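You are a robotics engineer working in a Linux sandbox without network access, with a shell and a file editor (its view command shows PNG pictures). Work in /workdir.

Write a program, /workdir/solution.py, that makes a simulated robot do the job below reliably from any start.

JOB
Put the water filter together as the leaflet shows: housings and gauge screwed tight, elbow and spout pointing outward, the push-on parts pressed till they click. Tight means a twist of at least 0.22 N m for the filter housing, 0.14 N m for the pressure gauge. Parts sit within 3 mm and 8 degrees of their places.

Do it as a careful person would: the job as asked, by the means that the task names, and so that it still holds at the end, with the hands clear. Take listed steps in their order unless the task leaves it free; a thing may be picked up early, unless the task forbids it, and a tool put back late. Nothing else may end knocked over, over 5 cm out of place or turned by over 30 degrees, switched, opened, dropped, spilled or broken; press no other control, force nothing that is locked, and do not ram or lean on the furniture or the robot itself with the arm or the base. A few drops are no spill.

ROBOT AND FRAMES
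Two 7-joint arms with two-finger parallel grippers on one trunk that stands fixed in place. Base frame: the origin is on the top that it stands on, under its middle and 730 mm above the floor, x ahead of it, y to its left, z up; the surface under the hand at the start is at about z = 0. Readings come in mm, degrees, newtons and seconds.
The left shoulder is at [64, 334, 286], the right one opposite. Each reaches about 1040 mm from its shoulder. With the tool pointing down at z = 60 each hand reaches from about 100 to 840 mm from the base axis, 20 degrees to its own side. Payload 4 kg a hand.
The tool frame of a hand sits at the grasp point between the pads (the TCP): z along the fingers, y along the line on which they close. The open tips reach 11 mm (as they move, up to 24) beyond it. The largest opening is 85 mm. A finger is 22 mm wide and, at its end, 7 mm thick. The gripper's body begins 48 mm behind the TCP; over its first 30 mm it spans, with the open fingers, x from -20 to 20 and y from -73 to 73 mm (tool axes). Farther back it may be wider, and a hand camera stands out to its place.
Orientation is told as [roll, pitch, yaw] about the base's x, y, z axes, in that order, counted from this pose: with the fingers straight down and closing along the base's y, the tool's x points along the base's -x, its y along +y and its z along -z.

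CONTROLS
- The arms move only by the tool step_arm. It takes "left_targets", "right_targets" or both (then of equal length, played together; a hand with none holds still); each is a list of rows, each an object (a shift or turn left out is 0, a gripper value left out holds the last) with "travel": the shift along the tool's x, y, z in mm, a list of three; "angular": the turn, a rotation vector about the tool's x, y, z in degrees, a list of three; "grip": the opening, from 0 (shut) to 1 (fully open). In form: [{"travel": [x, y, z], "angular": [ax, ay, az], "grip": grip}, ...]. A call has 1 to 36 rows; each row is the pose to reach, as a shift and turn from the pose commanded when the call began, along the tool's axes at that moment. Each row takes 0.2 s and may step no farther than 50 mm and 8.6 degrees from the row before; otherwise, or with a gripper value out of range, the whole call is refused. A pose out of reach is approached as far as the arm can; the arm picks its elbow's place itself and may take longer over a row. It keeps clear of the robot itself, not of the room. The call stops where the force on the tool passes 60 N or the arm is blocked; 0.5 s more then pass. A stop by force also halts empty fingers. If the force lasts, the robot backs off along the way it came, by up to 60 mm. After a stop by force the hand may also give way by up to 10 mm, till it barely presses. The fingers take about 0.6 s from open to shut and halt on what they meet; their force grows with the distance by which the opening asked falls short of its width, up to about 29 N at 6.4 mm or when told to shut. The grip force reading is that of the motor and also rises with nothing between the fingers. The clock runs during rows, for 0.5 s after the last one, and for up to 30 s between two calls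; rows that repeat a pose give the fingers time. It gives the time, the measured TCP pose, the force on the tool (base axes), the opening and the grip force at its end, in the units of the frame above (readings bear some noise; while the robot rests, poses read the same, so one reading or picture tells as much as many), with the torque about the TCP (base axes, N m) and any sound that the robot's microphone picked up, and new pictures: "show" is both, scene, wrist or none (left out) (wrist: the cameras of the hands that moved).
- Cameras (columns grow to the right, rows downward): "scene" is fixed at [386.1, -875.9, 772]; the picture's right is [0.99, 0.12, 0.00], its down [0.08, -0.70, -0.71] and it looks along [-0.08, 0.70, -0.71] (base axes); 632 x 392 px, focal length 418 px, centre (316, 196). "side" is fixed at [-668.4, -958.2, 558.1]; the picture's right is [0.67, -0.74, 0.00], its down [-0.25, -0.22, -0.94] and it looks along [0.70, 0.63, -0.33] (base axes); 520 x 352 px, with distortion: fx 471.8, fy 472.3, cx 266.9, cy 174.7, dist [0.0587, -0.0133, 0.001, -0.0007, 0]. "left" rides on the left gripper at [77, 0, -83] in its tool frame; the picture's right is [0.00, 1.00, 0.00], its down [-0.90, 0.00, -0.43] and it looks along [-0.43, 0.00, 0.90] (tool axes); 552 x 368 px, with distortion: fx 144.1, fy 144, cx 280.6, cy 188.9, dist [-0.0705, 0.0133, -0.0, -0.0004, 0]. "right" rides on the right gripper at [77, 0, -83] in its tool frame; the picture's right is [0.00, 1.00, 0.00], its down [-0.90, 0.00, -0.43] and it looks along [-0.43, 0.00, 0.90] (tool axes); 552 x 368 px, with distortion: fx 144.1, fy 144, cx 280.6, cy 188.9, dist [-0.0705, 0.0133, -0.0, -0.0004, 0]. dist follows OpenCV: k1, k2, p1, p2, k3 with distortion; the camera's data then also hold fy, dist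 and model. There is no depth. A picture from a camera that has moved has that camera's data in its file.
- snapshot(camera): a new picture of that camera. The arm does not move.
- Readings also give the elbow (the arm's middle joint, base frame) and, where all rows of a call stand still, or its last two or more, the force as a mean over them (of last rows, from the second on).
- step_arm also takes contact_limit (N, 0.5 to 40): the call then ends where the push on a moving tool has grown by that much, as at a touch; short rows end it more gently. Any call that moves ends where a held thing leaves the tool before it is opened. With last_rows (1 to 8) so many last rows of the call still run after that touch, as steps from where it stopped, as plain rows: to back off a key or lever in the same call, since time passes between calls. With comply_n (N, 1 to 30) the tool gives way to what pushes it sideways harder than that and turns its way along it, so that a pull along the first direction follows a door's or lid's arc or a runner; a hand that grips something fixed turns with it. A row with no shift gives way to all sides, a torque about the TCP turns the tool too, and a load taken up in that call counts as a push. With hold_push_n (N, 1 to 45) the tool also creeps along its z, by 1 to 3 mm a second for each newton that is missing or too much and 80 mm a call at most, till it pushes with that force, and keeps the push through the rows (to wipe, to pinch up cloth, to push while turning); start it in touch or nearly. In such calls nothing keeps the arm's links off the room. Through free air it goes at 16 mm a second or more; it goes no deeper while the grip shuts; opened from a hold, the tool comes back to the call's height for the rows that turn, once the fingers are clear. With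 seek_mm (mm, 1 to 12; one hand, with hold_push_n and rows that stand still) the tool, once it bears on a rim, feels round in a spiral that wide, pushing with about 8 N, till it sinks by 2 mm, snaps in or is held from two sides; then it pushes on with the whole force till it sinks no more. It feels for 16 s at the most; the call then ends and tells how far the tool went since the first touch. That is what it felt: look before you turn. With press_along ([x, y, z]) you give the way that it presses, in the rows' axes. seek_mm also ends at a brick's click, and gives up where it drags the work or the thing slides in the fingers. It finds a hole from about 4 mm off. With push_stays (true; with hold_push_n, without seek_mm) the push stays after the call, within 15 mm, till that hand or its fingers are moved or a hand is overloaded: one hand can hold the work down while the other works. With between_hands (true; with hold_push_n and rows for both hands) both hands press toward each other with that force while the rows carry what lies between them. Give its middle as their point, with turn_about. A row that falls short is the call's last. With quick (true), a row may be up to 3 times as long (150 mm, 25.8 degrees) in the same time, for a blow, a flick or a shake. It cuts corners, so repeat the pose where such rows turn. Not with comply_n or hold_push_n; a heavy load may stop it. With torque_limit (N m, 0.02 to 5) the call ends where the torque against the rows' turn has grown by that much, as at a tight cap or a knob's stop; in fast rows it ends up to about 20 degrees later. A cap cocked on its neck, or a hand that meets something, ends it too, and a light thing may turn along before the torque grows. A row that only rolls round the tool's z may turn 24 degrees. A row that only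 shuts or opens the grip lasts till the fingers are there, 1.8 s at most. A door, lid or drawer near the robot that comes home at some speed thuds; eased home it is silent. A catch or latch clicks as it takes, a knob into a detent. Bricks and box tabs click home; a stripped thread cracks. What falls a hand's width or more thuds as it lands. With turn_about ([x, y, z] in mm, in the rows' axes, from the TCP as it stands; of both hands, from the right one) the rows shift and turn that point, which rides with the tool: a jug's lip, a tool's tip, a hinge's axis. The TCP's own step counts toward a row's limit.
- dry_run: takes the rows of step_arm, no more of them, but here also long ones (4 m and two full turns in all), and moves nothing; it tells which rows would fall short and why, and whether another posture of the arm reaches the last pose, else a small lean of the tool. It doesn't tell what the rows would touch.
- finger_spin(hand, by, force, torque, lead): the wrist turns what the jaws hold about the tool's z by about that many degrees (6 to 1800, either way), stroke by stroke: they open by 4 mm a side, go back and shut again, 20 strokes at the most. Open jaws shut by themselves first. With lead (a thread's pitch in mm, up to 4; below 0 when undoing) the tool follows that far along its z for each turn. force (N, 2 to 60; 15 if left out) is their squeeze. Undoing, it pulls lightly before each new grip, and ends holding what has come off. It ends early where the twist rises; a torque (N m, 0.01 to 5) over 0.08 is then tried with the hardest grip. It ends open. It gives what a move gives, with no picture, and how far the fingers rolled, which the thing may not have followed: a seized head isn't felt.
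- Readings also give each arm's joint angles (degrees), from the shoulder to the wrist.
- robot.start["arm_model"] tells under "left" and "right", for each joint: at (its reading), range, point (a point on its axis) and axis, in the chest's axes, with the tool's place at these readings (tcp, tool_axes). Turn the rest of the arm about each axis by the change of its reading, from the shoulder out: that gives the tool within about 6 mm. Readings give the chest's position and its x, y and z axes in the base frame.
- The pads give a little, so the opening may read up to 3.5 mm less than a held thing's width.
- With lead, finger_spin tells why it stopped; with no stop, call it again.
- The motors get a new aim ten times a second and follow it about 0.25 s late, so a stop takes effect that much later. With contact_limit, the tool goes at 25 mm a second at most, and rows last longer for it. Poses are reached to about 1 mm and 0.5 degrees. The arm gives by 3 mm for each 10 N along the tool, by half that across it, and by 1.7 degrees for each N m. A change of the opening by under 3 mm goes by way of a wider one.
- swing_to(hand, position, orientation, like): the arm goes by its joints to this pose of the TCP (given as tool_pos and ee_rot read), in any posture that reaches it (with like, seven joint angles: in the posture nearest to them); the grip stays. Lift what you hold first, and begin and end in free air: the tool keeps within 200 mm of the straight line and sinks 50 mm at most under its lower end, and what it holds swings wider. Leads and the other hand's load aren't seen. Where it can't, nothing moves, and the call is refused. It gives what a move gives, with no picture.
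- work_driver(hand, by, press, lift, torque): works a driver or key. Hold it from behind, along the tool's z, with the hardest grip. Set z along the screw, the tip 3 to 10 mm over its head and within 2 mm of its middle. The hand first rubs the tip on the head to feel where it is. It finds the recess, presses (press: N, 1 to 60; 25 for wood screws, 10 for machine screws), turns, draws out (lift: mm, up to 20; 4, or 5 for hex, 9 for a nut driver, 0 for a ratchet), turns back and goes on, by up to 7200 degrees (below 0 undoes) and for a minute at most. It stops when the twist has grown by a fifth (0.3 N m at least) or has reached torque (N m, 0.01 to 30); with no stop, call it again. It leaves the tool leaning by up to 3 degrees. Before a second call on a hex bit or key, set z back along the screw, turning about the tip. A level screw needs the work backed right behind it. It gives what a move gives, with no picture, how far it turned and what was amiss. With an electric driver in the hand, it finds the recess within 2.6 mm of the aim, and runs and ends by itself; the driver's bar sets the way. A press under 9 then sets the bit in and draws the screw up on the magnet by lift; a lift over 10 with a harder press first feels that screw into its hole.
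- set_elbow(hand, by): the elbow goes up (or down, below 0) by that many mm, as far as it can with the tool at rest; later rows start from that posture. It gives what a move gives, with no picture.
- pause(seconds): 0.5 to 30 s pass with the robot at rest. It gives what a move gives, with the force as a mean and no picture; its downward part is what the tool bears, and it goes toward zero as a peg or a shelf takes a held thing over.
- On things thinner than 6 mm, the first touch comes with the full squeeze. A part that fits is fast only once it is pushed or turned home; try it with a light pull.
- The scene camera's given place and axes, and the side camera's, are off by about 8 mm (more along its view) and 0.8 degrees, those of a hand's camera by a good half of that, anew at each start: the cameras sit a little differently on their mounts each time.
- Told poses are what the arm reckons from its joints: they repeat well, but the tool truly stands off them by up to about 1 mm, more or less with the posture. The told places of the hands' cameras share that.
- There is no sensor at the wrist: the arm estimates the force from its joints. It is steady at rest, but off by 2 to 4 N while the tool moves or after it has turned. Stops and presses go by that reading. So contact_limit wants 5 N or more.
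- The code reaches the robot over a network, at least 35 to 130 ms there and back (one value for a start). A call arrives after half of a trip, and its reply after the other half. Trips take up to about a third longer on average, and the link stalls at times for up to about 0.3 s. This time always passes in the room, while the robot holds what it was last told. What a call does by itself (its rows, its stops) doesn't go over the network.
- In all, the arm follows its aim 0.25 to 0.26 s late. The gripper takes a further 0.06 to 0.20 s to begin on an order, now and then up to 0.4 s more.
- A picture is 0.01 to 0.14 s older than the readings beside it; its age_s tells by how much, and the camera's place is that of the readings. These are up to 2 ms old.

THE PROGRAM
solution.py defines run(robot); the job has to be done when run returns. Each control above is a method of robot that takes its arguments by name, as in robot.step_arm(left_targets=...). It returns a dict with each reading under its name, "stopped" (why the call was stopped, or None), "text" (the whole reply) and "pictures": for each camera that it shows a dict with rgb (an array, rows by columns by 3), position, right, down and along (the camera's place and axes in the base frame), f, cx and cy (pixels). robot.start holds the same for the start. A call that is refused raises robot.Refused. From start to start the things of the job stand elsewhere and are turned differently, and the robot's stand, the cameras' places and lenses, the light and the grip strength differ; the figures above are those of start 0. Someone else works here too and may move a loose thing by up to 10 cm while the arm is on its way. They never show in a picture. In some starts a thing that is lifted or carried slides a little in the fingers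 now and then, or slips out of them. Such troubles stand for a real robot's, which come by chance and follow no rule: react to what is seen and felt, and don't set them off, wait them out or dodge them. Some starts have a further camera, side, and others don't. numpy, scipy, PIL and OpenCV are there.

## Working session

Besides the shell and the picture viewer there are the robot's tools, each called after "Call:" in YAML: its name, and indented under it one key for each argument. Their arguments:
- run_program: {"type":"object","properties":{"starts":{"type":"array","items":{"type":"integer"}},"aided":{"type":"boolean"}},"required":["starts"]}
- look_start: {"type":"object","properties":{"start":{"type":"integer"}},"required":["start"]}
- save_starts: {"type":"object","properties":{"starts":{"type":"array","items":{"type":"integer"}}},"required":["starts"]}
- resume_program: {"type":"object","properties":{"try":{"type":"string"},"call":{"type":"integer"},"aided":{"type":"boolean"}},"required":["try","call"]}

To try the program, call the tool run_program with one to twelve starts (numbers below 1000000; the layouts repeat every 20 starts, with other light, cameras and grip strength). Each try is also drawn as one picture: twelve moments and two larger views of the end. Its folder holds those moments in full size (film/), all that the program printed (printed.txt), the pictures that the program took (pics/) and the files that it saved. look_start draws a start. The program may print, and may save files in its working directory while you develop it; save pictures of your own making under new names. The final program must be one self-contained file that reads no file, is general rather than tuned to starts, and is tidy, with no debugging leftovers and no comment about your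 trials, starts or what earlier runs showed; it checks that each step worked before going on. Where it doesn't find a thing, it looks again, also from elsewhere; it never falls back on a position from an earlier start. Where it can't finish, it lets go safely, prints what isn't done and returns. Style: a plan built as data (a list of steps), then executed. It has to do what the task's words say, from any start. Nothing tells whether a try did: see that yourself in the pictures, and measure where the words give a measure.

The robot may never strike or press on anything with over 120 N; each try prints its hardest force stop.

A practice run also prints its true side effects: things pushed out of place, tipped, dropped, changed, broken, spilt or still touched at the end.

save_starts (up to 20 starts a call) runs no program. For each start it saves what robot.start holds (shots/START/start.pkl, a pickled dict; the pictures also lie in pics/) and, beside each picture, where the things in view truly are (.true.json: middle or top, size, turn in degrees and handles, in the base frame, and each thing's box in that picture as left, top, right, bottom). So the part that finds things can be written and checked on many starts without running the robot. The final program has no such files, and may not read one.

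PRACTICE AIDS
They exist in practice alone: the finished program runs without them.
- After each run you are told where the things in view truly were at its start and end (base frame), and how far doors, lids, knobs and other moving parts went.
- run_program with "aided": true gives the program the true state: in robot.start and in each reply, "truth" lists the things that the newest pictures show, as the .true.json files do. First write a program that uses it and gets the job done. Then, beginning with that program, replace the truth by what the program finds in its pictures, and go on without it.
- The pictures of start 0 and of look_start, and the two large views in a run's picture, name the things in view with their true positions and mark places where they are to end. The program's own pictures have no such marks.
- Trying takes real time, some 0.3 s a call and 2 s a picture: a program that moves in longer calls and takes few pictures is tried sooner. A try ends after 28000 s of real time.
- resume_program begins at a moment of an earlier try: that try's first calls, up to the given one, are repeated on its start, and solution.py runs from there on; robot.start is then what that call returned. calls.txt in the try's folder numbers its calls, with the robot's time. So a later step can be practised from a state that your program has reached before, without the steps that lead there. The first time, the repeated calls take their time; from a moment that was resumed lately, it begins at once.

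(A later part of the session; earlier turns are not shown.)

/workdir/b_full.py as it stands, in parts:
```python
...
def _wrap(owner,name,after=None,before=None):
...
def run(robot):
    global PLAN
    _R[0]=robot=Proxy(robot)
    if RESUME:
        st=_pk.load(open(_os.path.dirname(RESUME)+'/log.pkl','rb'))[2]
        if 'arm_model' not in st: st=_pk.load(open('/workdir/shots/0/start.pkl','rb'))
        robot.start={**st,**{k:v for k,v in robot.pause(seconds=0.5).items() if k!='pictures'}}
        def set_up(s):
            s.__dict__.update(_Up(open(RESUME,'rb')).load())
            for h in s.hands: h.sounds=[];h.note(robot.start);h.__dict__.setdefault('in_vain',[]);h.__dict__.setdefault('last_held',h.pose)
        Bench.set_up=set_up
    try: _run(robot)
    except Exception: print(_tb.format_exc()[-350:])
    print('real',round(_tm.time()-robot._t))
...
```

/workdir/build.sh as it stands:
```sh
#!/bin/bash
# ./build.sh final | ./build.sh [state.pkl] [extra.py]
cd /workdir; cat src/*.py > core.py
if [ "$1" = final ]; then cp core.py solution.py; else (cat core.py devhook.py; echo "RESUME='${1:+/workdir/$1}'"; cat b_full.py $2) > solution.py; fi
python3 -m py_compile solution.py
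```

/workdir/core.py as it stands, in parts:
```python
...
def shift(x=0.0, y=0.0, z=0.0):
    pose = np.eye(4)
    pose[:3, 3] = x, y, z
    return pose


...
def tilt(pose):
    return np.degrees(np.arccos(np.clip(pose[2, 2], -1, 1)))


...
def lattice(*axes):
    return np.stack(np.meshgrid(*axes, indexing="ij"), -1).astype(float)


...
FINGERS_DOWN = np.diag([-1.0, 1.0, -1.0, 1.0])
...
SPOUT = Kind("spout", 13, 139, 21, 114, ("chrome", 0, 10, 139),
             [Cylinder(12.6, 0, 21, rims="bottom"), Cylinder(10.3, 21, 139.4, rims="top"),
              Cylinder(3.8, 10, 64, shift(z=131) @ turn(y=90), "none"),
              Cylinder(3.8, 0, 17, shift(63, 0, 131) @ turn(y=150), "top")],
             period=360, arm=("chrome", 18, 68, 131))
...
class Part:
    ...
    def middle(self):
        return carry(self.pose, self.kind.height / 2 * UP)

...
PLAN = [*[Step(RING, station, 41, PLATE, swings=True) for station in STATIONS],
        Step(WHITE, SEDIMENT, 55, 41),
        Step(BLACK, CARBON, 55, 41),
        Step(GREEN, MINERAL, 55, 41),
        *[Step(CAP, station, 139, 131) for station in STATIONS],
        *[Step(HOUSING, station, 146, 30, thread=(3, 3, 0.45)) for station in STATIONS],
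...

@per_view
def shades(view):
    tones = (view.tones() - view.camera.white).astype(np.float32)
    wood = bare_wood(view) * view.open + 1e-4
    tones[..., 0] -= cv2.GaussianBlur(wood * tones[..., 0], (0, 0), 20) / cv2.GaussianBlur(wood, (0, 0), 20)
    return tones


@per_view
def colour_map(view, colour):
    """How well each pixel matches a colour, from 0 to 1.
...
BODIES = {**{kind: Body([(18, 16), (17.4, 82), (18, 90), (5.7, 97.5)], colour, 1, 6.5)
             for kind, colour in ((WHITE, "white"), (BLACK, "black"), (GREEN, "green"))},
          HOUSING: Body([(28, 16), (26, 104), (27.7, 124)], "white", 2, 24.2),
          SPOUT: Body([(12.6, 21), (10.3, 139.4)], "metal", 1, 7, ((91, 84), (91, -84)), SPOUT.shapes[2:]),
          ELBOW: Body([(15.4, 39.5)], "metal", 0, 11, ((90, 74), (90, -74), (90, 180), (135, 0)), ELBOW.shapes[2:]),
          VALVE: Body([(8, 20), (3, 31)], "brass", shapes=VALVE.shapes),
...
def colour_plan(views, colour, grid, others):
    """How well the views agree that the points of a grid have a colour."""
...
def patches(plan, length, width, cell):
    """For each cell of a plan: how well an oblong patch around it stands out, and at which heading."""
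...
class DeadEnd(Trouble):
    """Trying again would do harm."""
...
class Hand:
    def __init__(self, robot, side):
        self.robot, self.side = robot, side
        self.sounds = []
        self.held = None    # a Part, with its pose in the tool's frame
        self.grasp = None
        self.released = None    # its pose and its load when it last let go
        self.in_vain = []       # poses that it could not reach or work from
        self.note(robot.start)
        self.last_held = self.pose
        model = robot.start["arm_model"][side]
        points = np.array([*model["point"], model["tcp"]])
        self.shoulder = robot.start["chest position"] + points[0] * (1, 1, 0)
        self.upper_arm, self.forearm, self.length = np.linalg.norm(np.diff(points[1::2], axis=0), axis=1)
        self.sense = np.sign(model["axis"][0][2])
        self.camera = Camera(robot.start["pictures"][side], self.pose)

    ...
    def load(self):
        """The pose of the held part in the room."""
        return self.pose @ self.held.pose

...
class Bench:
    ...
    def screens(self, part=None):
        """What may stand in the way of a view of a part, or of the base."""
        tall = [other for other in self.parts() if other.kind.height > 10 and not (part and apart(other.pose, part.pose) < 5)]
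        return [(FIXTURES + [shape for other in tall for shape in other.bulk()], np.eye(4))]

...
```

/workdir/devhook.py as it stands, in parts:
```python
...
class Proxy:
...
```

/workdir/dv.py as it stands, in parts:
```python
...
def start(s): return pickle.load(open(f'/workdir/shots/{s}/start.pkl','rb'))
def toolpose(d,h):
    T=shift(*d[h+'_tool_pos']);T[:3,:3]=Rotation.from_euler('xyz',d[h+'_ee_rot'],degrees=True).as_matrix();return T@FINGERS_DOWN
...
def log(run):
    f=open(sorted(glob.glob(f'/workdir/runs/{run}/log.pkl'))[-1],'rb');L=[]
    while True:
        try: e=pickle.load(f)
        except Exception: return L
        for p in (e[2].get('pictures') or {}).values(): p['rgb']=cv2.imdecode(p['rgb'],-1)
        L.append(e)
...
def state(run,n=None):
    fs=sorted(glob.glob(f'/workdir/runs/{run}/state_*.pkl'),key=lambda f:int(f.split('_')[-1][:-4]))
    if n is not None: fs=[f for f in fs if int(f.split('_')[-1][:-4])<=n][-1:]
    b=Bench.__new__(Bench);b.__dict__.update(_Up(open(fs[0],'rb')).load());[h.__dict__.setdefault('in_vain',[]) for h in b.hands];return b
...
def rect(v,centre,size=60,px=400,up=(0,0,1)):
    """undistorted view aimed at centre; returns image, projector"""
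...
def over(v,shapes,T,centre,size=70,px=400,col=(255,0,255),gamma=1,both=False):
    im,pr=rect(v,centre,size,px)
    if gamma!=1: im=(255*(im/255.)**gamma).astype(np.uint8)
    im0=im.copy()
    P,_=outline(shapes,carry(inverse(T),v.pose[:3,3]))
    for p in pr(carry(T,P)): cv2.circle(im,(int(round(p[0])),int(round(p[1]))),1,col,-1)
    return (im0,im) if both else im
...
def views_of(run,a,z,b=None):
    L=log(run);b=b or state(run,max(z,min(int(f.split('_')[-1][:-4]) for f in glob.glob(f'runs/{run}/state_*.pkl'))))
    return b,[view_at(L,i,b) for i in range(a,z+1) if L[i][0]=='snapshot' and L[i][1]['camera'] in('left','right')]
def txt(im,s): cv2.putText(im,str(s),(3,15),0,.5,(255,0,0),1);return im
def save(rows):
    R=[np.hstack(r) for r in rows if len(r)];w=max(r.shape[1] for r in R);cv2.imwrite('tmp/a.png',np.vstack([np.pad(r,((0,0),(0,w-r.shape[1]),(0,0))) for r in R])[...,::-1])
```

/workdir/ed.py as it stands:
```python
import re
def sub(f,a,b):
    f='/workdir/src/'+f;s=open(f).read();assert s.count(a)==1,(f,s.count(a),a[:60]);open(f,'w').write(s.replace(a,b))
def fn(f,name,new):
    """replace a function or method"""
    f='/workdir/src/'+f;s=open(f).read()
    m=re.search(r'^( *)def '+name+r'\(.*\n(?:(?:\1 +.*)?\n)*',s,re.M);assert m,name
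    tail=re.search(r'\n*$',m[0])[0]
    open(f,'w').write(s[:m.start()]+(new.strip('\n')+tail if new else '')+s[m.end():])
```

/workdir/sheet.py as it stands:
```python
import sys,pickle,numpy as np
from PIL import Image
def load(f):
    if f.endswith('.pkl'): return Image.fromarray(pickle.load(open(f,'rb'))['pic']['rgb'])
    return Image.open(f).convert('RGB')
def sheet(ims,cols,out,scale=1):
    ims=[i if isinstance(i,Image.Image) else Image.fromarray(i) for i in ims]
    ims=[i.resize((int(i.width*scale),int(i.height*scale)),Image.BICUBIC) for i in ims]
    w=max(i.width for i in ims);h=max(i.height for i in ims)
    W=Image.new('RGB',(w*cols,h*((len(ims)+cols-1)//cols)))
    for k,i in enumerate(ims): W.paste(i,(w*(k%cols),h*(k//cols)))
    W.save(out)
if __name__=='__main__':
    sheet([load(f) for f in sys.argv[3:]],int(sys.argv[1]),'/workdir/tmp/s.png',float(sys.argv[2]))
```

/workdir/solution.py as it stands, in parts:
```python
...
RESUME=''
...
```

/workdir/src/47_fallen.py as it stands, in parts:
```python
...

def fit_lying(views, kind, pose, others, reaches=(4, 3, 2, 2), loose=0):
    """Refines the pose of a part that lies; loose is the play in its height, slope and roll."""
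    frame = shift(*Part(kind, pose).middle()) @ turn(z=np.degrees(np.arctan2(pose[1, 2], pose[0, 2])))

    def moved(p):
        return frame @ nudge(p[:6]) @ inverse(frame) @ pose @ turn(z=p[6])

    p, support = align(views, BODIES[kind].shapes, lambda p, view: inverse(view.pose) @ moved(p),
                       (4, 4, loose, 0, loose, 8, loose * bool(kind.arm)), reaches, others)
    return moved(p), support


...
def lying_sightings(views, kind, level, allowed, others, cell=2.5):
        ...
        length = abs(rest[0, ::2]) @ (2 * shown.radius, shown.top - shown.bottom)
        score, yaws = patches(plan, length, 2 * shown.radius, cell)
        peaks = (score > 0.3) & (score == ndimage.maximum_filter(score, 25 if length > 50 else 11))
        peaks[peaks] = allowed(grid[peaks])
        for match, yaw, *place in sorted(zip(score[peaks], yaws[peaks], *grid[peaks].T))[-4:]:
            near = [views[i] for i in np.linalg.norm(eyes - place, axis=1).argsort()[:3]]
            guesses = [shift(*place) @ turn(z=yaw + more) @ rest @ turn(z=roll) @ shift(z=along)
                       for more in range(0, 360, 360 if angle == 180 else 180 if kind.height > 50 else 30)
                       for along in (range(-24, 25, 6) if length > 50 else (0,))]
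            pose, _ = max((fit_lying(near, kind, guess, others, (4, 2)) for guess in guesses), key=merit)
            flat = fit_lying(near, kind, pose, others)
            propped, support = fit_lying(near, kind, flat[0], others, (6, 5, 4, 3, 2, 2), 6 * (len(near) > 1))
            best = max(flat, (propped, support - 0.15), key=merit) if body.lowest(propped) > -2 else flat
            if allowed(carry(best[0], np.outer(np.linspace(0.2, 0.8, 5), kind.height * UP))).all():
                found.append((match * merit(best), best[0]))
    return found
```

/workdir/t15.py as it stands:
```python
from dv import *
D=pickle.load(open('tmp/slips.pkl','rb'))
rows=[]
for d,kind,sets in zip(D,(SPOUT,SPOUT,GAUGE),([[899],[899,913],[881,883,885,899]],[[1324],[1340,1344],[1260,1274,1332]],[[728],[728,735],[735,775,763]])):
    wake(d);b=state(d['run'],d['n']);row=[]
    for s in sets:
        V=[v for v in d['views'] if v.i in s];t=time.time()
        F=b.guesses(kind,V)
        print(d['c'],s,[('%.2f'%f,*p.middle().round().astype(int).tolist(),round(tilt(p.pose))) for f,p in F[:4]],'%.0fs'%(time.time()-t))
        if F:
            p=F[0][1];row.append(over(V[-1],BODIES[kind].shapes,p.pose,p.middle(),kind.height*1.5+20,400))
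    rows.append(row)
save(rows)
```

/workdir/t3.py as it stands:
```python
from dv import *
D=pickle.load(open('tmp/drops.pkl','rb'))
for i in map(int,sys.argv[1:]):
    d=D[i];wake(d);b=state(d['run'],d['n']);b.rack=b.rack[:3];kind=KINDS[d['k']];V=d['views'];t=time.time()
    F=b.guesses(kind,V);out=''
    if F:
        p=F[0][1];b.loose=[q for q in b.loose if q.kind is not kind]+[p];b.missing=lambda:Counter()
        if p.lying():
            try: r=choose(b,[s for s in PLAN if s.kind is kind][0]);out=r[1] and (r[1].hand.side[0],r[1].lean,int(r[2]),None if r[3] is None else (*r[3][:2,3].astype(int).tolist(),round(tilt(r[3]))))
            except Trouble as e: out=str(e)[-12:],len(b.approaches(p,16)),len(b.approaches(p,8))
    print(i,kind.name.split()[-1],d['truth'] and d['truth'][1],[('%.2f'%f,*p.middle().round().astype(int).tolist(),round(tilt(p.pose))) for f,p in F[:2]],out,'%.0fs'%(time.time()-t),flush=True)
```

```bash
cd /workdir && cat devhook.py; cat > e.py <<'E'
from ed import *
sub('47_fallen.py','''def fit_lying(''','''@per_view
def silhouettes(view, colour):
    """The same view with no edges but those of a colour."""
    plain = copy(view)
    plain.image = np.dstack([40 * colour_map(view, colour)] * 3)
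    return plain


def fit_lying(''')
sub('47_fallen.py','''range(-24, 25, 6) if length > 50 else (0,))]
''','''range(-24, 25, 8) if length > 50 else (0,))]
            if body.colour == "metal":
                plain = [silhouettes(view, body.colour) for view in near]
                guesses = [fit_lying(plain, kind, guess, others, (6, 3))[0] for guess in guesses]
''')
sub('47_fallen.py','guess, others, (4, 2))','guess, others, (3, 2))')
E
python3 e.py; ./build.sh; python3 t15.py & python3 t3.py 2 3 11 13 17 18 27 32 34 37 0 15 22 16 23 | cut -c1-170; wait
```

```text
import pickle as _pk, time as _tm
class Proxy:
    def __init__(s,robot):
        s._r=robot; s.start=robot.start; s.Refused=robot.Refused; s._f=open('log.pkl','wb'); s._t=_tm.time(); s._put('start',{},robot.start); s.last=robot.start; s.n=0
    def _put(s,name,kw,r):
        r=dict(r)
        if r.get('pictures'): r['pictures']={k:dict(p,rgb=cv2.imencode('.png',np.asarray(p['rgb']))[1]) for k,p in r['pictures'].items()}
        _pk.dump((name,kw,r,_tm.time()-s._t),s._f); s._f.flush()
    def __getattr__(s,name):
        def f(**kw):
            s.n+=1
            try: r=getattr(s._r,name)(**kw)
            except s.Refused as e:
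                print('REFUSED',name,e,kw); s._put(name,kw,dict(refused=str(e))); raise
            s._put(name,kw,r)
            if 'clock' in r: s.last=r
            if name=='swing_to':
                dq=np.array(r[kw['hand']+'_joint angles'])-kw['like']
                if r['stopped']: print('  swing',s.n,r['stopped'][20:55])
            return r
        return f
(322, 490) [899] [('0.50', 327, 487, 11, 91), ('0.29', 327, 487, 11, 91), ('0.27', 300, 634, 12, 91), ('0.25', 278, 634, 12, 91)] 5s
(322, 490) [899, 913] [('0.57', 327, 487, 11, 91), ('0.37', 328, 487, 11, 91), ('0.14', 416, 247, 70, 0), ('0.13', 214, 612, 69, 0)] 9s
(322, 490) [881, 883, 885, 899] [('0.44', 327, 487, 11, 91), ('0.26', 296, 634, 12, 91), ('0.25', 257, 634, 12, 91), ('0.24', 327, 487, 11, 91)] 10s
(114, 591) [1324] [('0.69', 114, 591, 11, 91), ('0.40', 114, 591, 11, 91), ('0.10', 258, 525, 11, 91), ('0.10', 258, 525, 11, 91)] 5s
(114, 591) [1340, 1344] [('0.59', 115, 591, 11, 91), ('0.39', 115, 591, 11, 91), ('0.05', 76, 535, 70, 0)] 2s
(114, 591) [1260, 1274, 1332] [('0.42', 113, 592, 11, 91), ('0.27', 113, 591, 11, 91), ('0.13', 292, 368, 12, 91), ('0.13', 294, 346, 11, 91)] 12s
(258, -167) [728] [('0.36', 258, -166, 14, 180), ('0.34', 258, -164, 18, 40), ('0.28', 259, -160, 18, 90)] 2s
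(258, -167) [728, 735] [('0.38', 258, -166, 14, 180), ('0.29', 258, -167, 18, 40), ('0.21', 255, -169, 18, 90)] 3s
(258, -167) [735, 775, 763] [('0.49', 259, -166, 14, 180), ('0.33', 259, -166, 18, 40), ('0.23', 255, -168, 18, 90), ('0.17', 261, -173, 18, 90)] 7s
2 spout None [('0.33', 212, 588, 11, 91), ('0.21', 222, 603, 70, 0)] ('l', 130, 0, (422, 102, 85)) 27s
3 elbow 135 [('0.37', 591, 37, 25, 135), ('0.37', 592, 35, 15, 90)] ('r', -135, 0, (486, 135, 85)) 29s
11 screen 90 [('0.27', 403, -107, 12, 0), ('0.26', 408, -87, 12, 0)]  3s
13 elbow 90 [('0.30', 154, 30, 20, 0), ('0.16', -9, 355, 15, 90)]  14s
17 gauge None [('0.46', 316, 395, 18, 40), ('0.44', 325, 403, 14, 0)] ('l', 22, -170, None) 13s
18 screen 90 [('0.67', 107, 45, 7, 90), ('0.41', 28, -50, 7, 91)] ('r', -55, 0, (490, 40, 0)) 21s
27 elbow 90 [('0.48', 271, 423, 15, 90), ('0.34', 271, 422, 15, 90)] None 9s
32 gauge None [('0.52', 477, 18, 18, 90), ('0.24', 477, 21, 14, 180)] ('l', -78, -20, (281, -171, 85)) 28s
34 screen 90 [('0.67', 334, -160, 7, 90), ('0.50', 285, -87, 7, 90)] ('l', -65, 0, (370, 150, 0)) 32s
37 elbow 90 [('0.57', 185, -29, 15, 90), ('0.45', 186, -29, 15, 90)] None 12s
0 cartridge 90 [('0.53', 384, 93, 18, 90), ('0.09', 390, 85, 49, 0)] None 7s
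15 cartridge 90 [('0.50', 242, 291, 18, 90), ('0.00', 354, 68, 49, 0)] None 10s
22 cartridge 90 [('0.64', 369, 14, 18, 90), ('0.07', 354, 10, 49, 0)] None 7s
16 housing 90 [('0.18', 399, -38, 28, 90), ('0.16', 544, 359, 28, 90)] ('l', 60, -190, (450, 180, 0)) 51s
23 housing 0 [('0.62', 57, -116, 28, 90), ('0.56', 57, -113, 28, 90)] ('l', -65, -330, (250, -210, 0)) 22s
```

View /workdir/tmp/a.png

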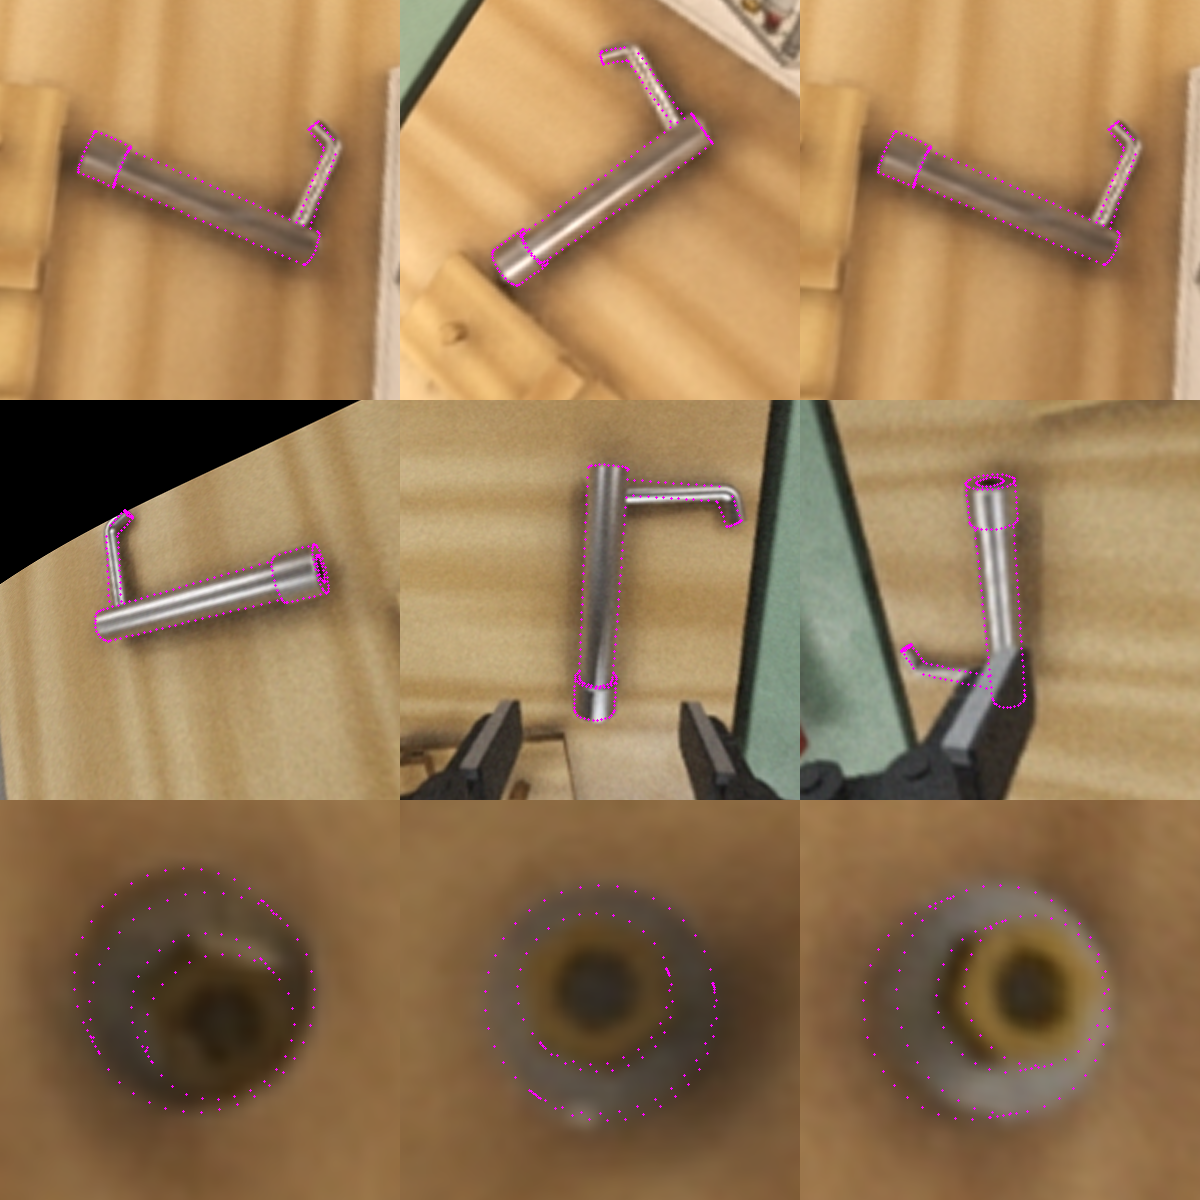

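```bash
cd /workdir && cat > mkres.py <<'E'
# mkres.py run:call:nsteps[:x,y] ...  -> tmp/resume.pkl
from dv import *
T=[]
for a in sys.argv[1:]:
    a=a.split(':');L=log(a[0]);n=int(a[1]);j=n
    while 'left_tool_pos' not in L[j][2]: j-=1
    T.append((np.r_[L[j][2]['left_tool_pos'],L[j][2]['right_tool_pos']],f'/workdir/runs/{a[0]}/state_{n}.pkl',int(a[2]),[float(x) for x in a[3].split(',')] if a[3:] else None))
pickle.dump(T,open('tmp/resume.pkl','wb'))
E
python3 - <<'E'
s=open('/workdir/b_full.py').read()
s=s.replace("""    global PLAN
    _R[0]=robot=Proxy(robot)
    if RESUME:
""","""    global PLAN,RESUME
    _R[0]=robot=Proxy(robot)
    if RESUME:
        now=robot.pause(seconds=0.5);xy=None
        if 'resume.pkl' in RESUME:
            _,RESUME,_N[0],xy=min(_pk.load(open(RESUME,'rb')),key=lambda t:np.linalg.norm(t[0]-np.r_[now['left_tool_pos'],now['right_tool_pos']]))
""").replace("robot.pause(seconds=0.5).items()","now.items()").replace("setdefault('last_held',h.pose)","setdefault('last_held',shift(*xy) if xy else h.pose)")
s+='''
def _count(r,b,*a):
    _N[0]-=1
    if _N[0]==0: raise DeadEnd('enough')
_wrap(None,'carry_out',_count)
'''
open('/workdir/b_full.py','w').write(s)
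E
grep "CHOOSE 19" runs/030_start65/trace.txt runs/030_start48/trace.txt | grep -v "None via"| cut -c1-150
python3 mkres.py 030_start65:880:1:300,480 030_start48:1259:1:150,560 030_start46:727:2 030_start58:355:1 030_start72:797:1 030_start50:980:1 030_start44:459:1; ./build.sh tmp/resume.pkl
```

```text
(no output)
```

Call:
resume_program:
  try: "030_start58"
  call: 355
  aided: true

```text
start 58: the program ran to its end; ended at 827 s after 130 calls; force stops 0; side effects: none; picture: runs/031_start58/film.png
truly, at the start (base frame, mm): filter base middle [243.0, 367.0, 28.0], turned -88.0 degrees; sealing ring middle [104.0, 713.0, 19.0], turned 89.0 degrees; white cartridge middle [411.0, 425.0, 49.0], turned 104.0 degrees; centering cap middle [320.0, 659.0, 8.0], turned 142.0 degrees; sealing ring middle [102.0, 633.0, 19.0], turned 89.0 degrees; black cartridge middle [339.0, 758.0, 49.0], turned -65.0 degrees; centering cap middle [393.0, 627.0, 8.0], turned -82.0 degrees; sealing ring middle [101.0, 553.0, 19.0], turned 89.0 degrees; green cartridge middle [274.0, 567.0, 49.0], turned -170.0 degrees; centering cap middle [276.0, 929.0, 8.0], turned -110.0 degrees; inlet screen middle [154.0, -1.0, 12.0], turned 26.0 degrees; spout collar middle [55.0, 166.0, 4.0], turned 14.0 degrees; filter housing middle [393.0, 279.0, 62.0], turned -56.0 degrees; filter housing middle [564.0, 210.0, 62.0], turned 56.0 degrees; filter housing middle [237.0, 26.0, 62.0], turned -141.0 degrees; inlet elbow middle [420.0, 362.0, 20.0], turned 96.0 degrees
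truly, at the end (base frame, mm): filter base middle [400.0, 295.0, 28.0], turned -95.0 degrees; sealing ring middle [437.0, 377.0, 28.0], turned 94.0 degrees; white cartridge middle [438.0, 377.0, 90.0], turned 87.0 degrees; centering cap middle [320.0, 659.0, 8.0], turned 142.0 degrees; sealing ring middle [430.0, 292.0, 28.0], turned -5.0 degrees; black cartridge middle [431.0, 292.0, 90.0], turned -170.0 degrees; centering cap middle [393.0, 627.0, 8.0], turned -82.0 degrees; sealing ring middle [423.0, 207.0, 34.0], turned -88.0 degrees; green cartridge middle [360.0, 759.0, 49.0], turned -43.0 degrees; centering cap middle [276.0, 929.0, 8.0], turned -110.0 degrees; inlet screen middle [154.0, -1.0, 12.0], turned 26.0 degrees; spout collar middle [55.0, 166.0, 4.0], turned 14.0 degrees; filter housing middle [200.0, 561.0, 62.0], turned 13.0 degrees; filter housing middle [564.0, 210.0, 62.0], turned 56.0 degrees; filter housing middle [237.0, 26.0, 62.0], turned -141.0 degrees; inlet elbow middle [205.0, 838.0, 20.0], turned -118.0 degrees
0.17987674051033567, -60.277744466801536, 109.73454346522297], 'like': [39.197421949944435, 69.23319336136706, 0.0, 28.615872200379975, 0.0, 138.52447885547468, 16.60551565748764]}
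REFUSED swing_to it found no way there; nothing moved {'hand': 'left', 'position': [558.6677594221395, 310.4361253911712, 238.51253777684494], 'orientation': [0.17987674051033567, -60.277744466801565, -130.26545653477703], 'like': [-15.485960832316332, 67.13113842501902, 0.0, 33.36369778179002, 0.0, 134.80769615142927, -18.684867436977243]}
REFUSED swing_to it found no way there; nothing moved {'hand': 'left', 'position': [558.6677594221395, 310.4361253911712, 238.51253777684494], 'orientation': [0.17987674051033567, -60.277744466801565, -130.26545653477703], 'like': [-15.485960832316332, 67.13113842501902, 0.0, 33.36369778179002, 0.0, 134.80769615142927, -18.684867436977243]}
REFUSED swing_to it found no way there; nothing moved {'hand': 'left', 'position': [558.6677594221395, 310.4361253911712, 238.51253777684494], 'orientation': [0.17987674051033567, -60.277744466801565, -130.26545653477703], 'like': [-15.485960832316332, 67.13113842501902, 0.0, 33.36369778179002, 0.0, 134.80769615142927, -18.684867436977243]}
REFUSED swing_to it found no way there; nothing moved {'hand': 'left', 'position': [377.5769924966955, 703.348101034202, 238.5125377768449], 'orientation': [0.1798767405103293, -60.277744466801536, -80.26545653477703], 'like': [-66.98018947495717, 66.26587500305989, 0.0, 35.31261701356827, 0.0, 134.18917267873388, -17.71982487962264]}
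REFUSED swing_to it found no way there; nothing moved {'hand': 'left', 'position': [377.5769924966955, 703.348101034202, 238.5125377768449], 'orientation': [0.1798767405103293, -60.277744466801536, -80.26545653477703], 'like': [-66.98018947495717, 66.26587500305989, 0.0, 35.31261701356827, 0.0, 134.18917267873388, -17.71982487962264]}
REFUSED swing_to it found no way there; nothing moved {'hand': 'left', 'position': [377.5769924966955, 703.348101034202, 238.5125377768449], 'orientation': [0.1798767405103293, -60.277744466801536, -80.26545653477703], 'like': [-66.98018947495717, 66.26587500305989, 0.0, 35.31261701356827, 0.0, 134.18917267873388, -17.71982487962264]}
Stopped: the left hand did not get where it was sent. Not done: green cartridge, centering cap, centering cap, centering cap, filter housing, filter housing, filter housing, spout collar, valve, inlet screen, pressure gauge, month marker, valve knob, inlet elbow, spout
real 267
```

Call:
resume_program:
  try: "030_start65"
  call: 880
  aided: true

```text
start 65: the program ran to its end; ended at 3776 s after 371 calls; force stops 0; side effects: none; picture: runs/032_start65/film.png
truly, at the start (base frame, mm): filter base middle [255.0, 30.0, 28.0], turned -90.0 degrees; sealing ring middle [207.0, 444.0, 19.0], turned 88.0 degrees; white cartridge middle [96.0, 65.0, 49.0], turned 74.0 degrees; centering cap middle [16.0, 134.0, 8.0], turned -120.0 degrees; sealing ring middle [204.0, 364.0, 19.0], turned 88.0 degrees; black cartridge middle [353.0, 236.0, 49.0], turned 93.0 degrees; centering cap middle [444.0, 42.0, 8.0], turned 173.0 degrees; sealing ring middle [201.0, 285.0, 19.0], turned 88.0 degrees; green cartridge middle [447.0, -36.0, 49.0], turned -11.0 degrees; centering cap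 middle [316.0, 327.0, 8.0], turned 12.0 degrees; inlet screen middle [381.0, 153.0, 12.0], turned 8.0 degrees; spout collar middle [239.0, -175.0, 4.0], turned -156.0 degrees; filter housing middle [441.0, -114.0, 62.0], turned -10.0 degrees; filter housing middle [351.0, -308.0, 62.0], turned -85.0 degrees; filter housing middle [187.0, -296.0, 62.0], turned 105.0 degrees; inlet elbow middle [153.0, -156.0, 20.0], turned 143.0 degrees
truly, at the end (base frame, mm): filter base middle [255.0, 31.0, 28.0], turned -90.0 degrees; sealing ring middle [285.0, 115.0, 28.0], turned 7.0 degrees; white cartridge middle [285.0, 115.0, 90.0], turned 114.0 degrees; centering cap middle [284.0, -53.0, 139.0], turned -170.0 degrees; sealing ring middle [285.0, -55.0, 28.0], turned 25.0 degrees; black cartridge middle [285.0, 31.0, 90.0], turned 93.0 degrees; centering cap middle [285.0, 31.0, 139.0], turned 163.0 degrees; sealing ring middle [285.0, 30.0, 28.0], turned -171.0 degrees; green cartridge middle [285.0, -54.0, 90.0], turned -21.0 degrees; centering cap middle [285.0, 115.0, 139.0], turned -28.0 degrees; inlet screen middle [209.0, 147.0, 38.0], turned -33.0 degrees; spout collar middle [209.0, -85.0, 30.0], turned 151.0 degrees; filter housing middle [285.0, 116.0, 92.0], turned 110.0 degrees; filter housing middle [285.0, 31.0, 92.0], turned 45.0 degrees; filter housing middle [285.0, -54.0, 92.0], turned -152.0 degrees; inlet elbow middle [209.0, 156.0, 46.0], turned -87.0 degrees
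Stopped: no spout was found. Not done: spout
real 2362
```

Call:
resume_program:
  try: "030_start46"
  call: 727
  aided: true

```text
start 46: the program ran to its end; ended at 1589 s after 128 calls; force stops 0; side effects: none; picture: runs/033_start46/film.png
truly, at the start (base frame, mm): filter base middle [278.0, 245.0, 28.0], turned -90.0 degrees; sealing ring middle [217.0, 660.0, 19.0], turned 90.0 degrees; white cartridge middle [514.0, 363.0, 49.0], turned 36.0 degrees; centering cap middle [33.0, 693.0, 8.0], turned 99.0 degrees; sealing ring middle [217.0, 580.0, 19.0], turned 90.0 degrees; black cartridge middle [-19.0, 418.0, 49.0], turned -63.0 degrees; centering cap middle [57.0, 489.0, 8.0], turned -101.0 degrees; sealing ring middle [218.0, 500.0, 19.0], turned 90.0 degrees; green cartridge middle [434.0, 259.0, 49.0], turned -145.0 degrees; centering cap middle [297.0, 551.0, 8.0], turned 78.0 degrees; inlet screen middle [377.0, -18.0, 12.0], turned -124.0 degrees; spout collar middle [219.0, 27.0, 4.0], turned -84.0 degrees; filter housing middle [417.0, 347.0, 62.0], turned -62.0 degrees; filter housing middle [64.0, 193.0, 62.0], turned 1.0 degrees; filter housing middle [254.0, -38.0, 62.0], turned -89.0 degrees; inlet elbow middle [471.0, 141.0, 20.0], turned 98.0 degrees
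truly, at the end (base frame, mm): filter base middle [291.0, 205.0, 28.0], turned -94.0 degrees; sealing ring middle [320.0, 202.0, 28.0], turned 18.0 degrees; white cartridge middle [327.0, 287.0, 90.0], turned 32.0 degrees; centering cap middle [327.0, 287.0, 139.0], turned -14.0 degrees; sealing ring middle [326.0, 287.0, 28.0], turned 6.0 degrees; black cartridge middle [321.0, 203.0, 90.0], turned 163.0 degrees; centering cap middle [314.0, 118.0, 139.0], turned 101.0 degrees; sealing ring middle [315.0, 118.0, 28.0], turned 27.0 degrees; green cartridge middle [315.0, 118.0, 90.0], turned -179.0 degrees; centering cap middle [321.0, 203.0, 139.0], turned -61.0 degrees; inlet screen middle [253.0, 323.0, 38.0], turned -148.0 degrees; spout collar middle [237.0, 92.0, 30.0], turned -89.0 degrees; filter housing middle [326.0, 288.0, 92.0], turned 52.0 degrees; filter housing middle [315.0, 118.0, 92.0], turned 33.0 degrees; filter housing middle [320.0, 203.0, 92.0], turned -26.0 degrees; inlet elbow middle [471.0, 141.0, 20.0], turned 98.0 degrees
  swing 6 : the held thing left the tool; the
Stopped: the pressure gauge is out of reach. Not done: pressure gauge, month marker, valve knob, inlet elbow, spout
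real 500
```

```bash
cd /workdir; for r in runs/03[1-3]_*; do echo $r; grep -v "follow True\|base True" $r/trace.txt | cut -c1-150 | head -50; done
```

```text
runs/031_start58
[4|586] STEP 5 green cartridge real 3
[5|586]  guess 1 [('0.00', 259, 213, 49, 0), ('0.00', 379, 384, 75, 0), ('0.00', 379, 316, 75, 0)]
[7|592]  look [210.3 619.9 264.1 -45. ]
[7|592]  guess 2 [('0.72', 266, 533, 18, 90), ('0.00', 259, 213, 49, 0), ('0.00', 379, 384, 75, 0)]
[18|630]  guess 3 [('0.73', 266, 534, 18, 90), ('0.00', 300, 400, 49, 0)]
[18|630] SEARCH green cartridge 5 [('cartridge', 266, 534, 18, 90)]
[18|630] CHOOSE 5 green cartridge (266, 534, 18, 90) ('left', 'lean', -135, 'tw', 0, 'yaw', 0) via [340.6 701.1  17.9  52.9]
[37|688]  stood ('cartridge', 370, 741, 24, 85)
[38|688]  guess 1 [('0.84', 367, 740, 18, 90)]
[50|714]  guess 3 [('0.69', 367, 740, 18, 90)]
[50|714] SEARCH green cartridge 4 [('cartridge', 367, 740, 18, 90)]
[50|714] CHOOSE 5 green cartridge (367, 740, 18, 90) ('left', 'lean', 60, 'tw', 0, 'yaw', -190) via [340.  30.   0.   0.]
[69|771] TROUBLE the left hand did not get where it was sent
[78|778] TROUBLE the left hand did not get where it was sent
[87|784] TROUBLE the left hand did not get where it was sent
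[96|790] TROUBLE the left hand did not get where it was sent
[106|798] TROUBLE the left hand did not get where it was sent
[116|806] TROUBLE the left hand did not get where it was sent
[122|812]  load [-0.5 -0.4  0.  -0.  -0.  -0. ] sup 0.68 0.77 [-0.4  0.5 -0.4  0.   2.5  0. ]
[127|821]  stood ('cartridge', 360, 759, 50, 0)
runs/032_start65
[4|1874] STEP 19 spout real 4
[5|1874]  guess 1 [('0.13', 348, 127, 70, 0), ('0.08', 94, 49, 70, 0), ('0.07', 429, 124, 70, 0)]
[8|1886]  look [300.3 350.5 278.5 135.1]
[8|1886]  guess 2 [('0.42', 328, 488, 11, 91), ('0.26', 328, 487, 11, 91), ('0.14', 376, 450, 70, 0)]
[19|1918]  guess 3 [('0.28', 321, 489, 11, 91), ('0.23', 308, 494, 11, 91), ('0.06', 388, 502, 70, 0)]
[19|1918]  guess 5 [('0.28', 321, 489, 11, 91), ('0.23', 308, 494, 12, 91), ('0.13', 348, 127, 70, 0)]
[23|1941]  look [250.2  10.5 278.4 -90.1]
[23|1941]  guess 6 [('0.28', 321, 489, 11, 91), ('0.23', 308, 494, 12, 91), ('0.13', 348, 127, 70, 0)]
[26|1956]  look [ 289.6  350.3  278.9 -135.1]
[26|1956]  guess 7 [('0.27', 321, 489, 11, 91), ('0.23', 308, 494, 11, 91), ('0.12', 374, 408, 70, 0)]
[29|1972]  look [ 230.2 -159.9  278.1  -90.2]
[29|1972]  guess 8 [('0.28', 321, 489, 11, 91), ('0.23', 308, 494, 12, 91), ('0.12', 374, 408, 70, 0)]
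[31|1983]  look [450.5  20.1 278.8 -45. ]
[31|1983]  guess 9 [('0.28', 321, 489, 11, 91), ('0.23', 308, 494, 12, 91), ('0.12', 374, 408, 70, 0)]
[33|1999]  look [ 249.6 -259.4  278.   -89.9]
[33|1999]  guess 10 [('0.27', 321, 489, 11, 91), ('0.23', 308, 494, 11, 91), ('0.12', 374, 408, 70, 0)]
[36|2017]  look [ 480.2 -119.4  278.   -45.2]
[36|2017]  guess 11 [('0.27', 321, 489, 11, 91), ('0.23', 308, 494, 11, 91), ('0.12', 374, 408, 70, 0)]
[38|2036]  look [110.  100.8 278.8 179.9]
[38|2036]  guess 12 [('0.27', 321, 489, 11, 91), ('0.23', 308, 494, 11, 91), ('0.12', 374, 408, 70, 0)]
[41|2063]  look [370.  220.3 278.2  90. ]
[41|2063]  guess 13 [('0.27', 321, 489, 11, 91), ('0.23', 308, 494, 11, 91), ('0.11', 603, 304, 70, 0)]
[43|2084]  look [410.3 120.2 279.1 -45.1]
[43|2084]  guess 14 [('0.27', 321, 489, 11, 91), ('0.23', 308, 494, 11, 91), ('0.12', 734, -221, 12, 91)]
[45|2105]  look [ 450.  -150.4  278.3  -90. ]
[45|2105]  guess 15 [('0.27', 321, 489, 11, 91), ('0.23', 308, 494, 11, 91), ('0.10', 374, 406, 70, 0)]
[49|2132]  look [330.4 310.5 278.8  89.7]
[49|2132]  guess 16 [('0.28', 321, 489, 11, 91), ('0.23', 308, 494, 11, 91), ('0.10', 734, -207, 12, 91)]
[54|2161]  look [ 300.4 -340.   279.   -89.9]
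[54|2161] SEARCH spout 17 []
[54|2161] TROUBLE no spout was found
[57|2161] STEP 19 spout real 441
[58|2161]  guess 1 [('0.08', 169, -371, 70, 0), ('0.06', 446, -533, 12, 91), ('0.06', 408, -476, 12, 91)]
[61|2172]  look [209.4 190.4 278.1   0.1]
[61|2172]  guess 2 [('0.15', 278, 391, 70, 0), ('0.10', 383, 214, 70, 0), ('0.09', 393, 431, 70, 0)]
[63|2185]  look [309.8 -60.  279.1 -44.9]
[63|2185]  guess 3 [('0.15', 278, 391, 70, 0), ('0.09', 393, 431, 70, 0), ('0.09', 116, 92, 70, 0)]
[65|2206]  look [239.4 260.3 278.4 135.1]
[65|2206]  guess 4 [('0.29', 327, 488, 12, 91), ('0.21', 327, 488, 11, 91), ('0.11', 80, 88, 69, 0)]
[79|2247]  guess 3 [('0.25', 321, 490, 11, 91), ('0.21', 308, 494, 11, 91)]
[79|2247]  guess 7 [('0.54', 327, 487, 11, 91), ('0.30', 327, 487, 11, 91), ('0.11', 80, 88, 69, 0)]
[84|2274]  look [ 480.1 -120.   278.4    0. ]
[84|2274]  guess 8 [('0.54', 327, 487, 11, 91), ('0.30', 327, 487, 11, 91), ('0.13', 441, 260, 70, 0)]
[87|2297]  look [  79.8 -140.4  278.2  179.9]
[87|2297]  guess 9 [('0.54', 327, 487, 11, 91), ('0.30', 327, 487, 11, 91), ('0.10', -20, -58, 69, 0)]
[90|2325]  look [470.5 -69.5 278.5  44.8]
[90|2325]  guess 10 [('0.54', 327, 487, 11, 91), ('0.30', 327, 487, 11, 91), ('0.10', -20, -58, 69, 0)]
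[94|2347]  look [319.8 310.9 278.8  90. ]
[94|2347]  guess 11 [('0.54', 327, 487, 11, 91), ('0.30', 327, 487, 11, 91), ('0.10', -20, -58, 69, 0)]
[98|2375]  look [ 239.6 -260.3  278.8 -134.8]
runs/033_start46
[4|1256] STEP 15 pressure gauge real 4
[5|1256]  guess 1 [('0.37', 258, -167, 14, 180), ('0.35', 257, -167, 18, 40), ('0.29', 253, -171, 18, 90)]
[6|1261] TROUBLE the right hand did not get where it was sent
[9|1261] STEP 15 pressure gauge real 14
[10|1261]  guess 1 [('0.36', 258, -167, 18, 40), ('0.36', 258, -167, 14, 180), ('0.31', 259, -161, 18, 90)]
[21|1284]  guess 3 [('0.46', 259, -167, 14, 180), ('0.25', 253, -166, 18, 40), ('0.17', 256, -167, 18, 90)]
[21|1284] SEARCH pressure gauge 4 [('gauge', 259, -167, 14, 180)]
[21|1284] CHOOSE 15 pressure gauge (259, -167, 14, 180) ('right', 'lean', -135, 'tw', 0, 'yaw', -230) via [ 69.6 210.1  16.6  89. ]
[38|1330]  stood ('gauge', 70, 225, 19, 85)
[39|1330]  guess 1 [('0.37', 66, 228, 14, 180), ('0.36', 67, 226, 18, 40), ('0.27', 69, 235, 18, 90)]
[39|1330]  guess 1 [('0.37', 66, 228, 14, 180), ('0.36', 67, 226, 18, 40), ('0.27', 69, 235, 18, 90)]
[39|1330] SEARCH pressure gauge 1 [('gauge', 66, 228, 14, 180)]
[39|1330] CHOOSE 15 pressure gauge (66, 228, 14, 180) ('right', 'lean', 130, 'tw', 0, 'yaw', -20) via [ 203.8 -111.1   16.6  -71.9]
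[56|1375]  stood ('gauge', 209, -124, 13, 85)
[57|1375]  guess 1 [('0.01', 261, 21, 18, 90), ('0.01', 276, 16, 18, 40), ('0.00', 249, 24, 18, 40)]
[60|1386]  look [159.9 -50.5 240.2 -45.1]
[60|1386]  guess 2 [('0.41', 206, -122, 14, 180), ('0.21', 207, -123, 18, 40), ('0.19', -1, 81, 18, 90)]
[71|1413]  guess 3 [('0.49', 206, -121, 14, 180), ('0.26', 202, -123, 18, 40), ('0.18', 214, -119, 18, 90)]
[71|1413] SEARCH pressure gauge 5 [('gauge', 206, -121, 14, 180)]
[71|1413] CHOOSE 15 pressure gauge (206, -121, 14, 180) ('right', 'lean', -135, 'tw', 0, 'yaw', -340) via [ 69.6 210.1  16.6  89. ]
[88|1463]  stood ('gauge', 69, 225, 19, 85)
[89|1463]  guess 1 [('0.46', 77, 228, 18, 40), ('0.46', 71, 226, 18, 90), ('0.40', 69, 232, 14, 180)]
[89|1463]  guess 1 [('0.46', 77, 228, 18, 40), ('0.46', 71, 226, 18, 90), ('0.40', 69, 232, 14, 180)]
[89|1463] SEARCH pressure gauge 1 [('gauge', 77, 228, 18, 40)]
[89|1463] CHOOSE 15 pressure gauge (77, 228, 18, 40) ('left', 'lean', 15, 'tw', 0, 'yaw', -250) via [290. -50.   0.   0.]
[104|1523]  LOST [('pressure gauge', array([  87.5,  232.1,    7.3, -152.5]))] sup 0.29 like 0.31
[104|1523]  guess 1 [('0.29', 62, 219, 18, 90), ('0.24', 62, 268, 18, 40), ('0.24', 69, 227, 18, 40)]
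[104|1523]  guess 1 [('0.29', 62, 219, 18, 90), ('0.24', 62, 268, 18, 40), ('0.24', 69, 227, 18, 40)]
[104|1523]  guess 1 [('0.29', 62, 219, 18, 90), ('0.24', 62, 268, 18, 40), ('0.24', 69, 227, 18, 40)]
[108|1544]  look [250.4 200.2 239.4 180. ]
[108|1544]  guess 2 [('0.26', 62, 229, 18, 90), ('0.24', 69, 227, 18, 40), ('0.19', 69, 230, 14, 180)]
[110|1556]  look [ 110.2  100.1  239.7 -135.2]
[110|1556]  guess 3 [('0.38', -74, -52, 18, 90), ('0.27', 68, 227, 18, 40), ('0.25', 68, 230, 18, 90)]
[110|1556]  guess 3 [('0.38', -74, -52, 18, 90), ('0.27', 68, 227, 18, 40), ('0.25', 68, 230, 18, 90)]
[110|1556] SEARCH pressure gauge 3 [('gauge', -74, -52, 18, 90)]
[110|1556]  follow False [0. 0. 0. 0.] sup 0.33 like 0.00
[110|1556] CHOOSE 15 pressure gauge (-74, -52, 18, 90) None via None
[110|1556] ROLL ('gauge', -74, -52, 18, 90) False ('gauge', -74, -52, 18, 90)
[110|1556] TROUBLE the pressure gauge is out of reach
[113|1556] STEP 15 pressure gauge real 471
[113|1556] CHOOSE 15 pressure gauge (-74, -52, 18, 90) None via None
[113|1556] ROLL ('gauge', -74, -52, 18, 90) False ('gauge', -74, -52, 18, 90)
[113|1556] TROUBLE the pressure gauge is out of reach
[116|1556] STEP 15 pressure gauge real 477
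[116|1556] CHOOSE 15 pressure gauge (-74, -52, 18, 90) None via None
[116|1556] ROLL ('gauge', -74, -52, 18, 90) False ('gauge', -74, -52, 18, 90)
[116|1556] TROUBLE the pressure gauge is out of reach
[119|1556] STEP 15 pressure gauge real 482
[119|1556] CHOOSE 15 pressure gauge (-74, -52, 18, 90) None via None
[119|1556] ROLL ('gauge', -74, -52, 18, 90) False ('gauge', -74, -52, 18, 90)
```

```bash
cd /workdir && cat > t.py <<'E'
from dv import *
print(start(0)['arm_model']['left']['range'])
L=log('033_start46')
last=None
for i in list(range(26,40))+list(range(45,58))+list(range(78,90)):
    n,kw,r,t=L[i]
    S=[(t['centre'],t['tilt']) for t in r.get('truth') or [] if t['name']=='pressure gauge']
    if n!='snapshot': print(i,n[:5],r['right_tool_pos'],round(tilt(toolpose(r,'right')@FINGERS_DOWN)),r['right_gripper_width'],bool(r['stopped']),S)
b,V=views_of('033_start46',11,30,state('033_start46',9))
r1=[txt(rect(v,np.array([259,-167,14.]),70,300)[0],v.i) for v in V][-5:]
b,V=views_of('032_start65',9,19,state('032_start65',4))
F=b.guesses(SPOUT,V);p=F[0][1]
r2=[txt(over(v,BODIES[SPOUT].shapes,p.pose,p.middle(),220,400),v.i) for v in V]
grid=lattice(*[c+np.arange(-150,150,2.5) for c in (322,490)],[10.5])[:,:,0]
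plan=colour_plan(V,'metal',grid,b.screens());sc,_=patches(plan,118,20.6,2.5);print(grid.reshape(-1,3)[sc.argmax()],sc.max())
r2+=[cv2.resize(np.dstack([np.clip(x,0,1)*255 for x in (plan,sc,sc)]).astype(np.uint8),(400,400))]
save([r1,r2])
E
python3 t.py
```

```text
[[-175.0, 175.0], [-126.0, 126.0], [-175.0, 175.0], [2.0, 145.0], [-175.0, 175.0], [-117.0, 117.0], [-175.0, 175.0]]
27 step_ [269.7, -159.4, 66.9] 45 51.5 False [([258.0, -167.0, 14.0], 180)]
28 step_ [269.8, -158.1, 24.5] 45 51.5 False [([258.0, -167.0, 14.0], 180)]
30 step_ [270.1, -158.0, 24.8] 45 36.0 False [([258.0, -167.0, 14.0], 180)]
31 step_ [270.0, -157.9, 198.4] 45 36.0 False [([258.0, -166.0, 188.0], 180)]
32 swing [290.3, 210.6, 207.7] 0 36.0 False [([290.0, 208.0, 190.0], 149)]
33 swing [69.5, 211.8, 193.5] 50 36.0 False [([70.0, 223.0, 180.0], 99)]
34 step_ [70.0, 213.4, 43.1] 51 36.0 False [([70.0, 224.0, 30.0], 99)]
35 step_ [70.0, 213.3, 32.9] 51 36.0 True [([70.0, 224.0, 20.0], 99)]
36 step_ [70.0, 213.2, 32.7] 51 44.8 False [([67.0, 221.0, 18.0], 90)]
37 step_ [69.4, 172.4, 66.5] 51 44.8 False [([67.0, 221.0, 18.0], 90)]
38 step_ [69.4, 171.9, 104.4] 51 44.8 False [([67.0, 221.0, 18.0], 90)]
45 step_ [66.7, 210.6, 66.2] 50 52.8 False []
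46 step_ [66.5, 209.5, 23.3] 50 52.8 False []
48 step_ [66.6, 209.4, 23.6] 50 35.5 False []
49 step_ [66.0, 210.3, 197.5] 50 35.5 False []
50 swing [289.5, 210.2, 207.5] 0 35.5 False []
51 swing [206.9, -113.4, 194.8] 46 35.5 False []
52 step_ [208.5, -112.5, 44.3] 46 35.5 False []
53 step_ [208.3, -112.6, 27.8] 46 35.5 False []
54 step_ [208.1, -112.9, 27.7] 46 44.5 False []
55 step_ [202.6, -73.8, 63.4] 46 44.5 False []
56 step_ [203.1, -74.3, 101.5] 46 44.5 False []
78 step_ [214.8, -110.5, 24.6] 45 52.5 False [([207.0, -121.0, 14.0], 180)]
80 step_ [214.9, -110.5, 25.0] 45 35.5 False [([207.0, -122.0, 14.0], 180)]
81 step_ [214.8, -109.7, 198.8] 45 35.5 False [([207.0, -121.0, 188.0], 180)]
82 swing [290.0, 210.7, 209.2] 0 35.5 False [([289.0, 208.0, 192.0], 138)]
83 swing [69.8, 211.4, 192.5] 50 35.2 False [([70.0, 224.0, 177.0], 90)]
84 step_ [69.0, 212.5, 43.6] 51 35.2 False [([69.0, 225.0, 29.0], 89)]
85 step_ [69.1, 213.0, 32.8] 51 35.2 True [([69.0, 226.0, 18.0], 89)]
86 step_ [69.1, 213.0, 32.7] 51 44.5 False [([71.0, 226.0, 18.0], 90)]
87 step_ [68.0, 171.0, 66.0] 51 44.5 False [([71.0, 226.0, 18.0], 90)]
88 step_ [68.3, 171.5, 104.8] 51 44.5 False [([71.0, 226.0, 18.0], 90)]
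[307.  492.5  10.5] 0.8339454854468044
```

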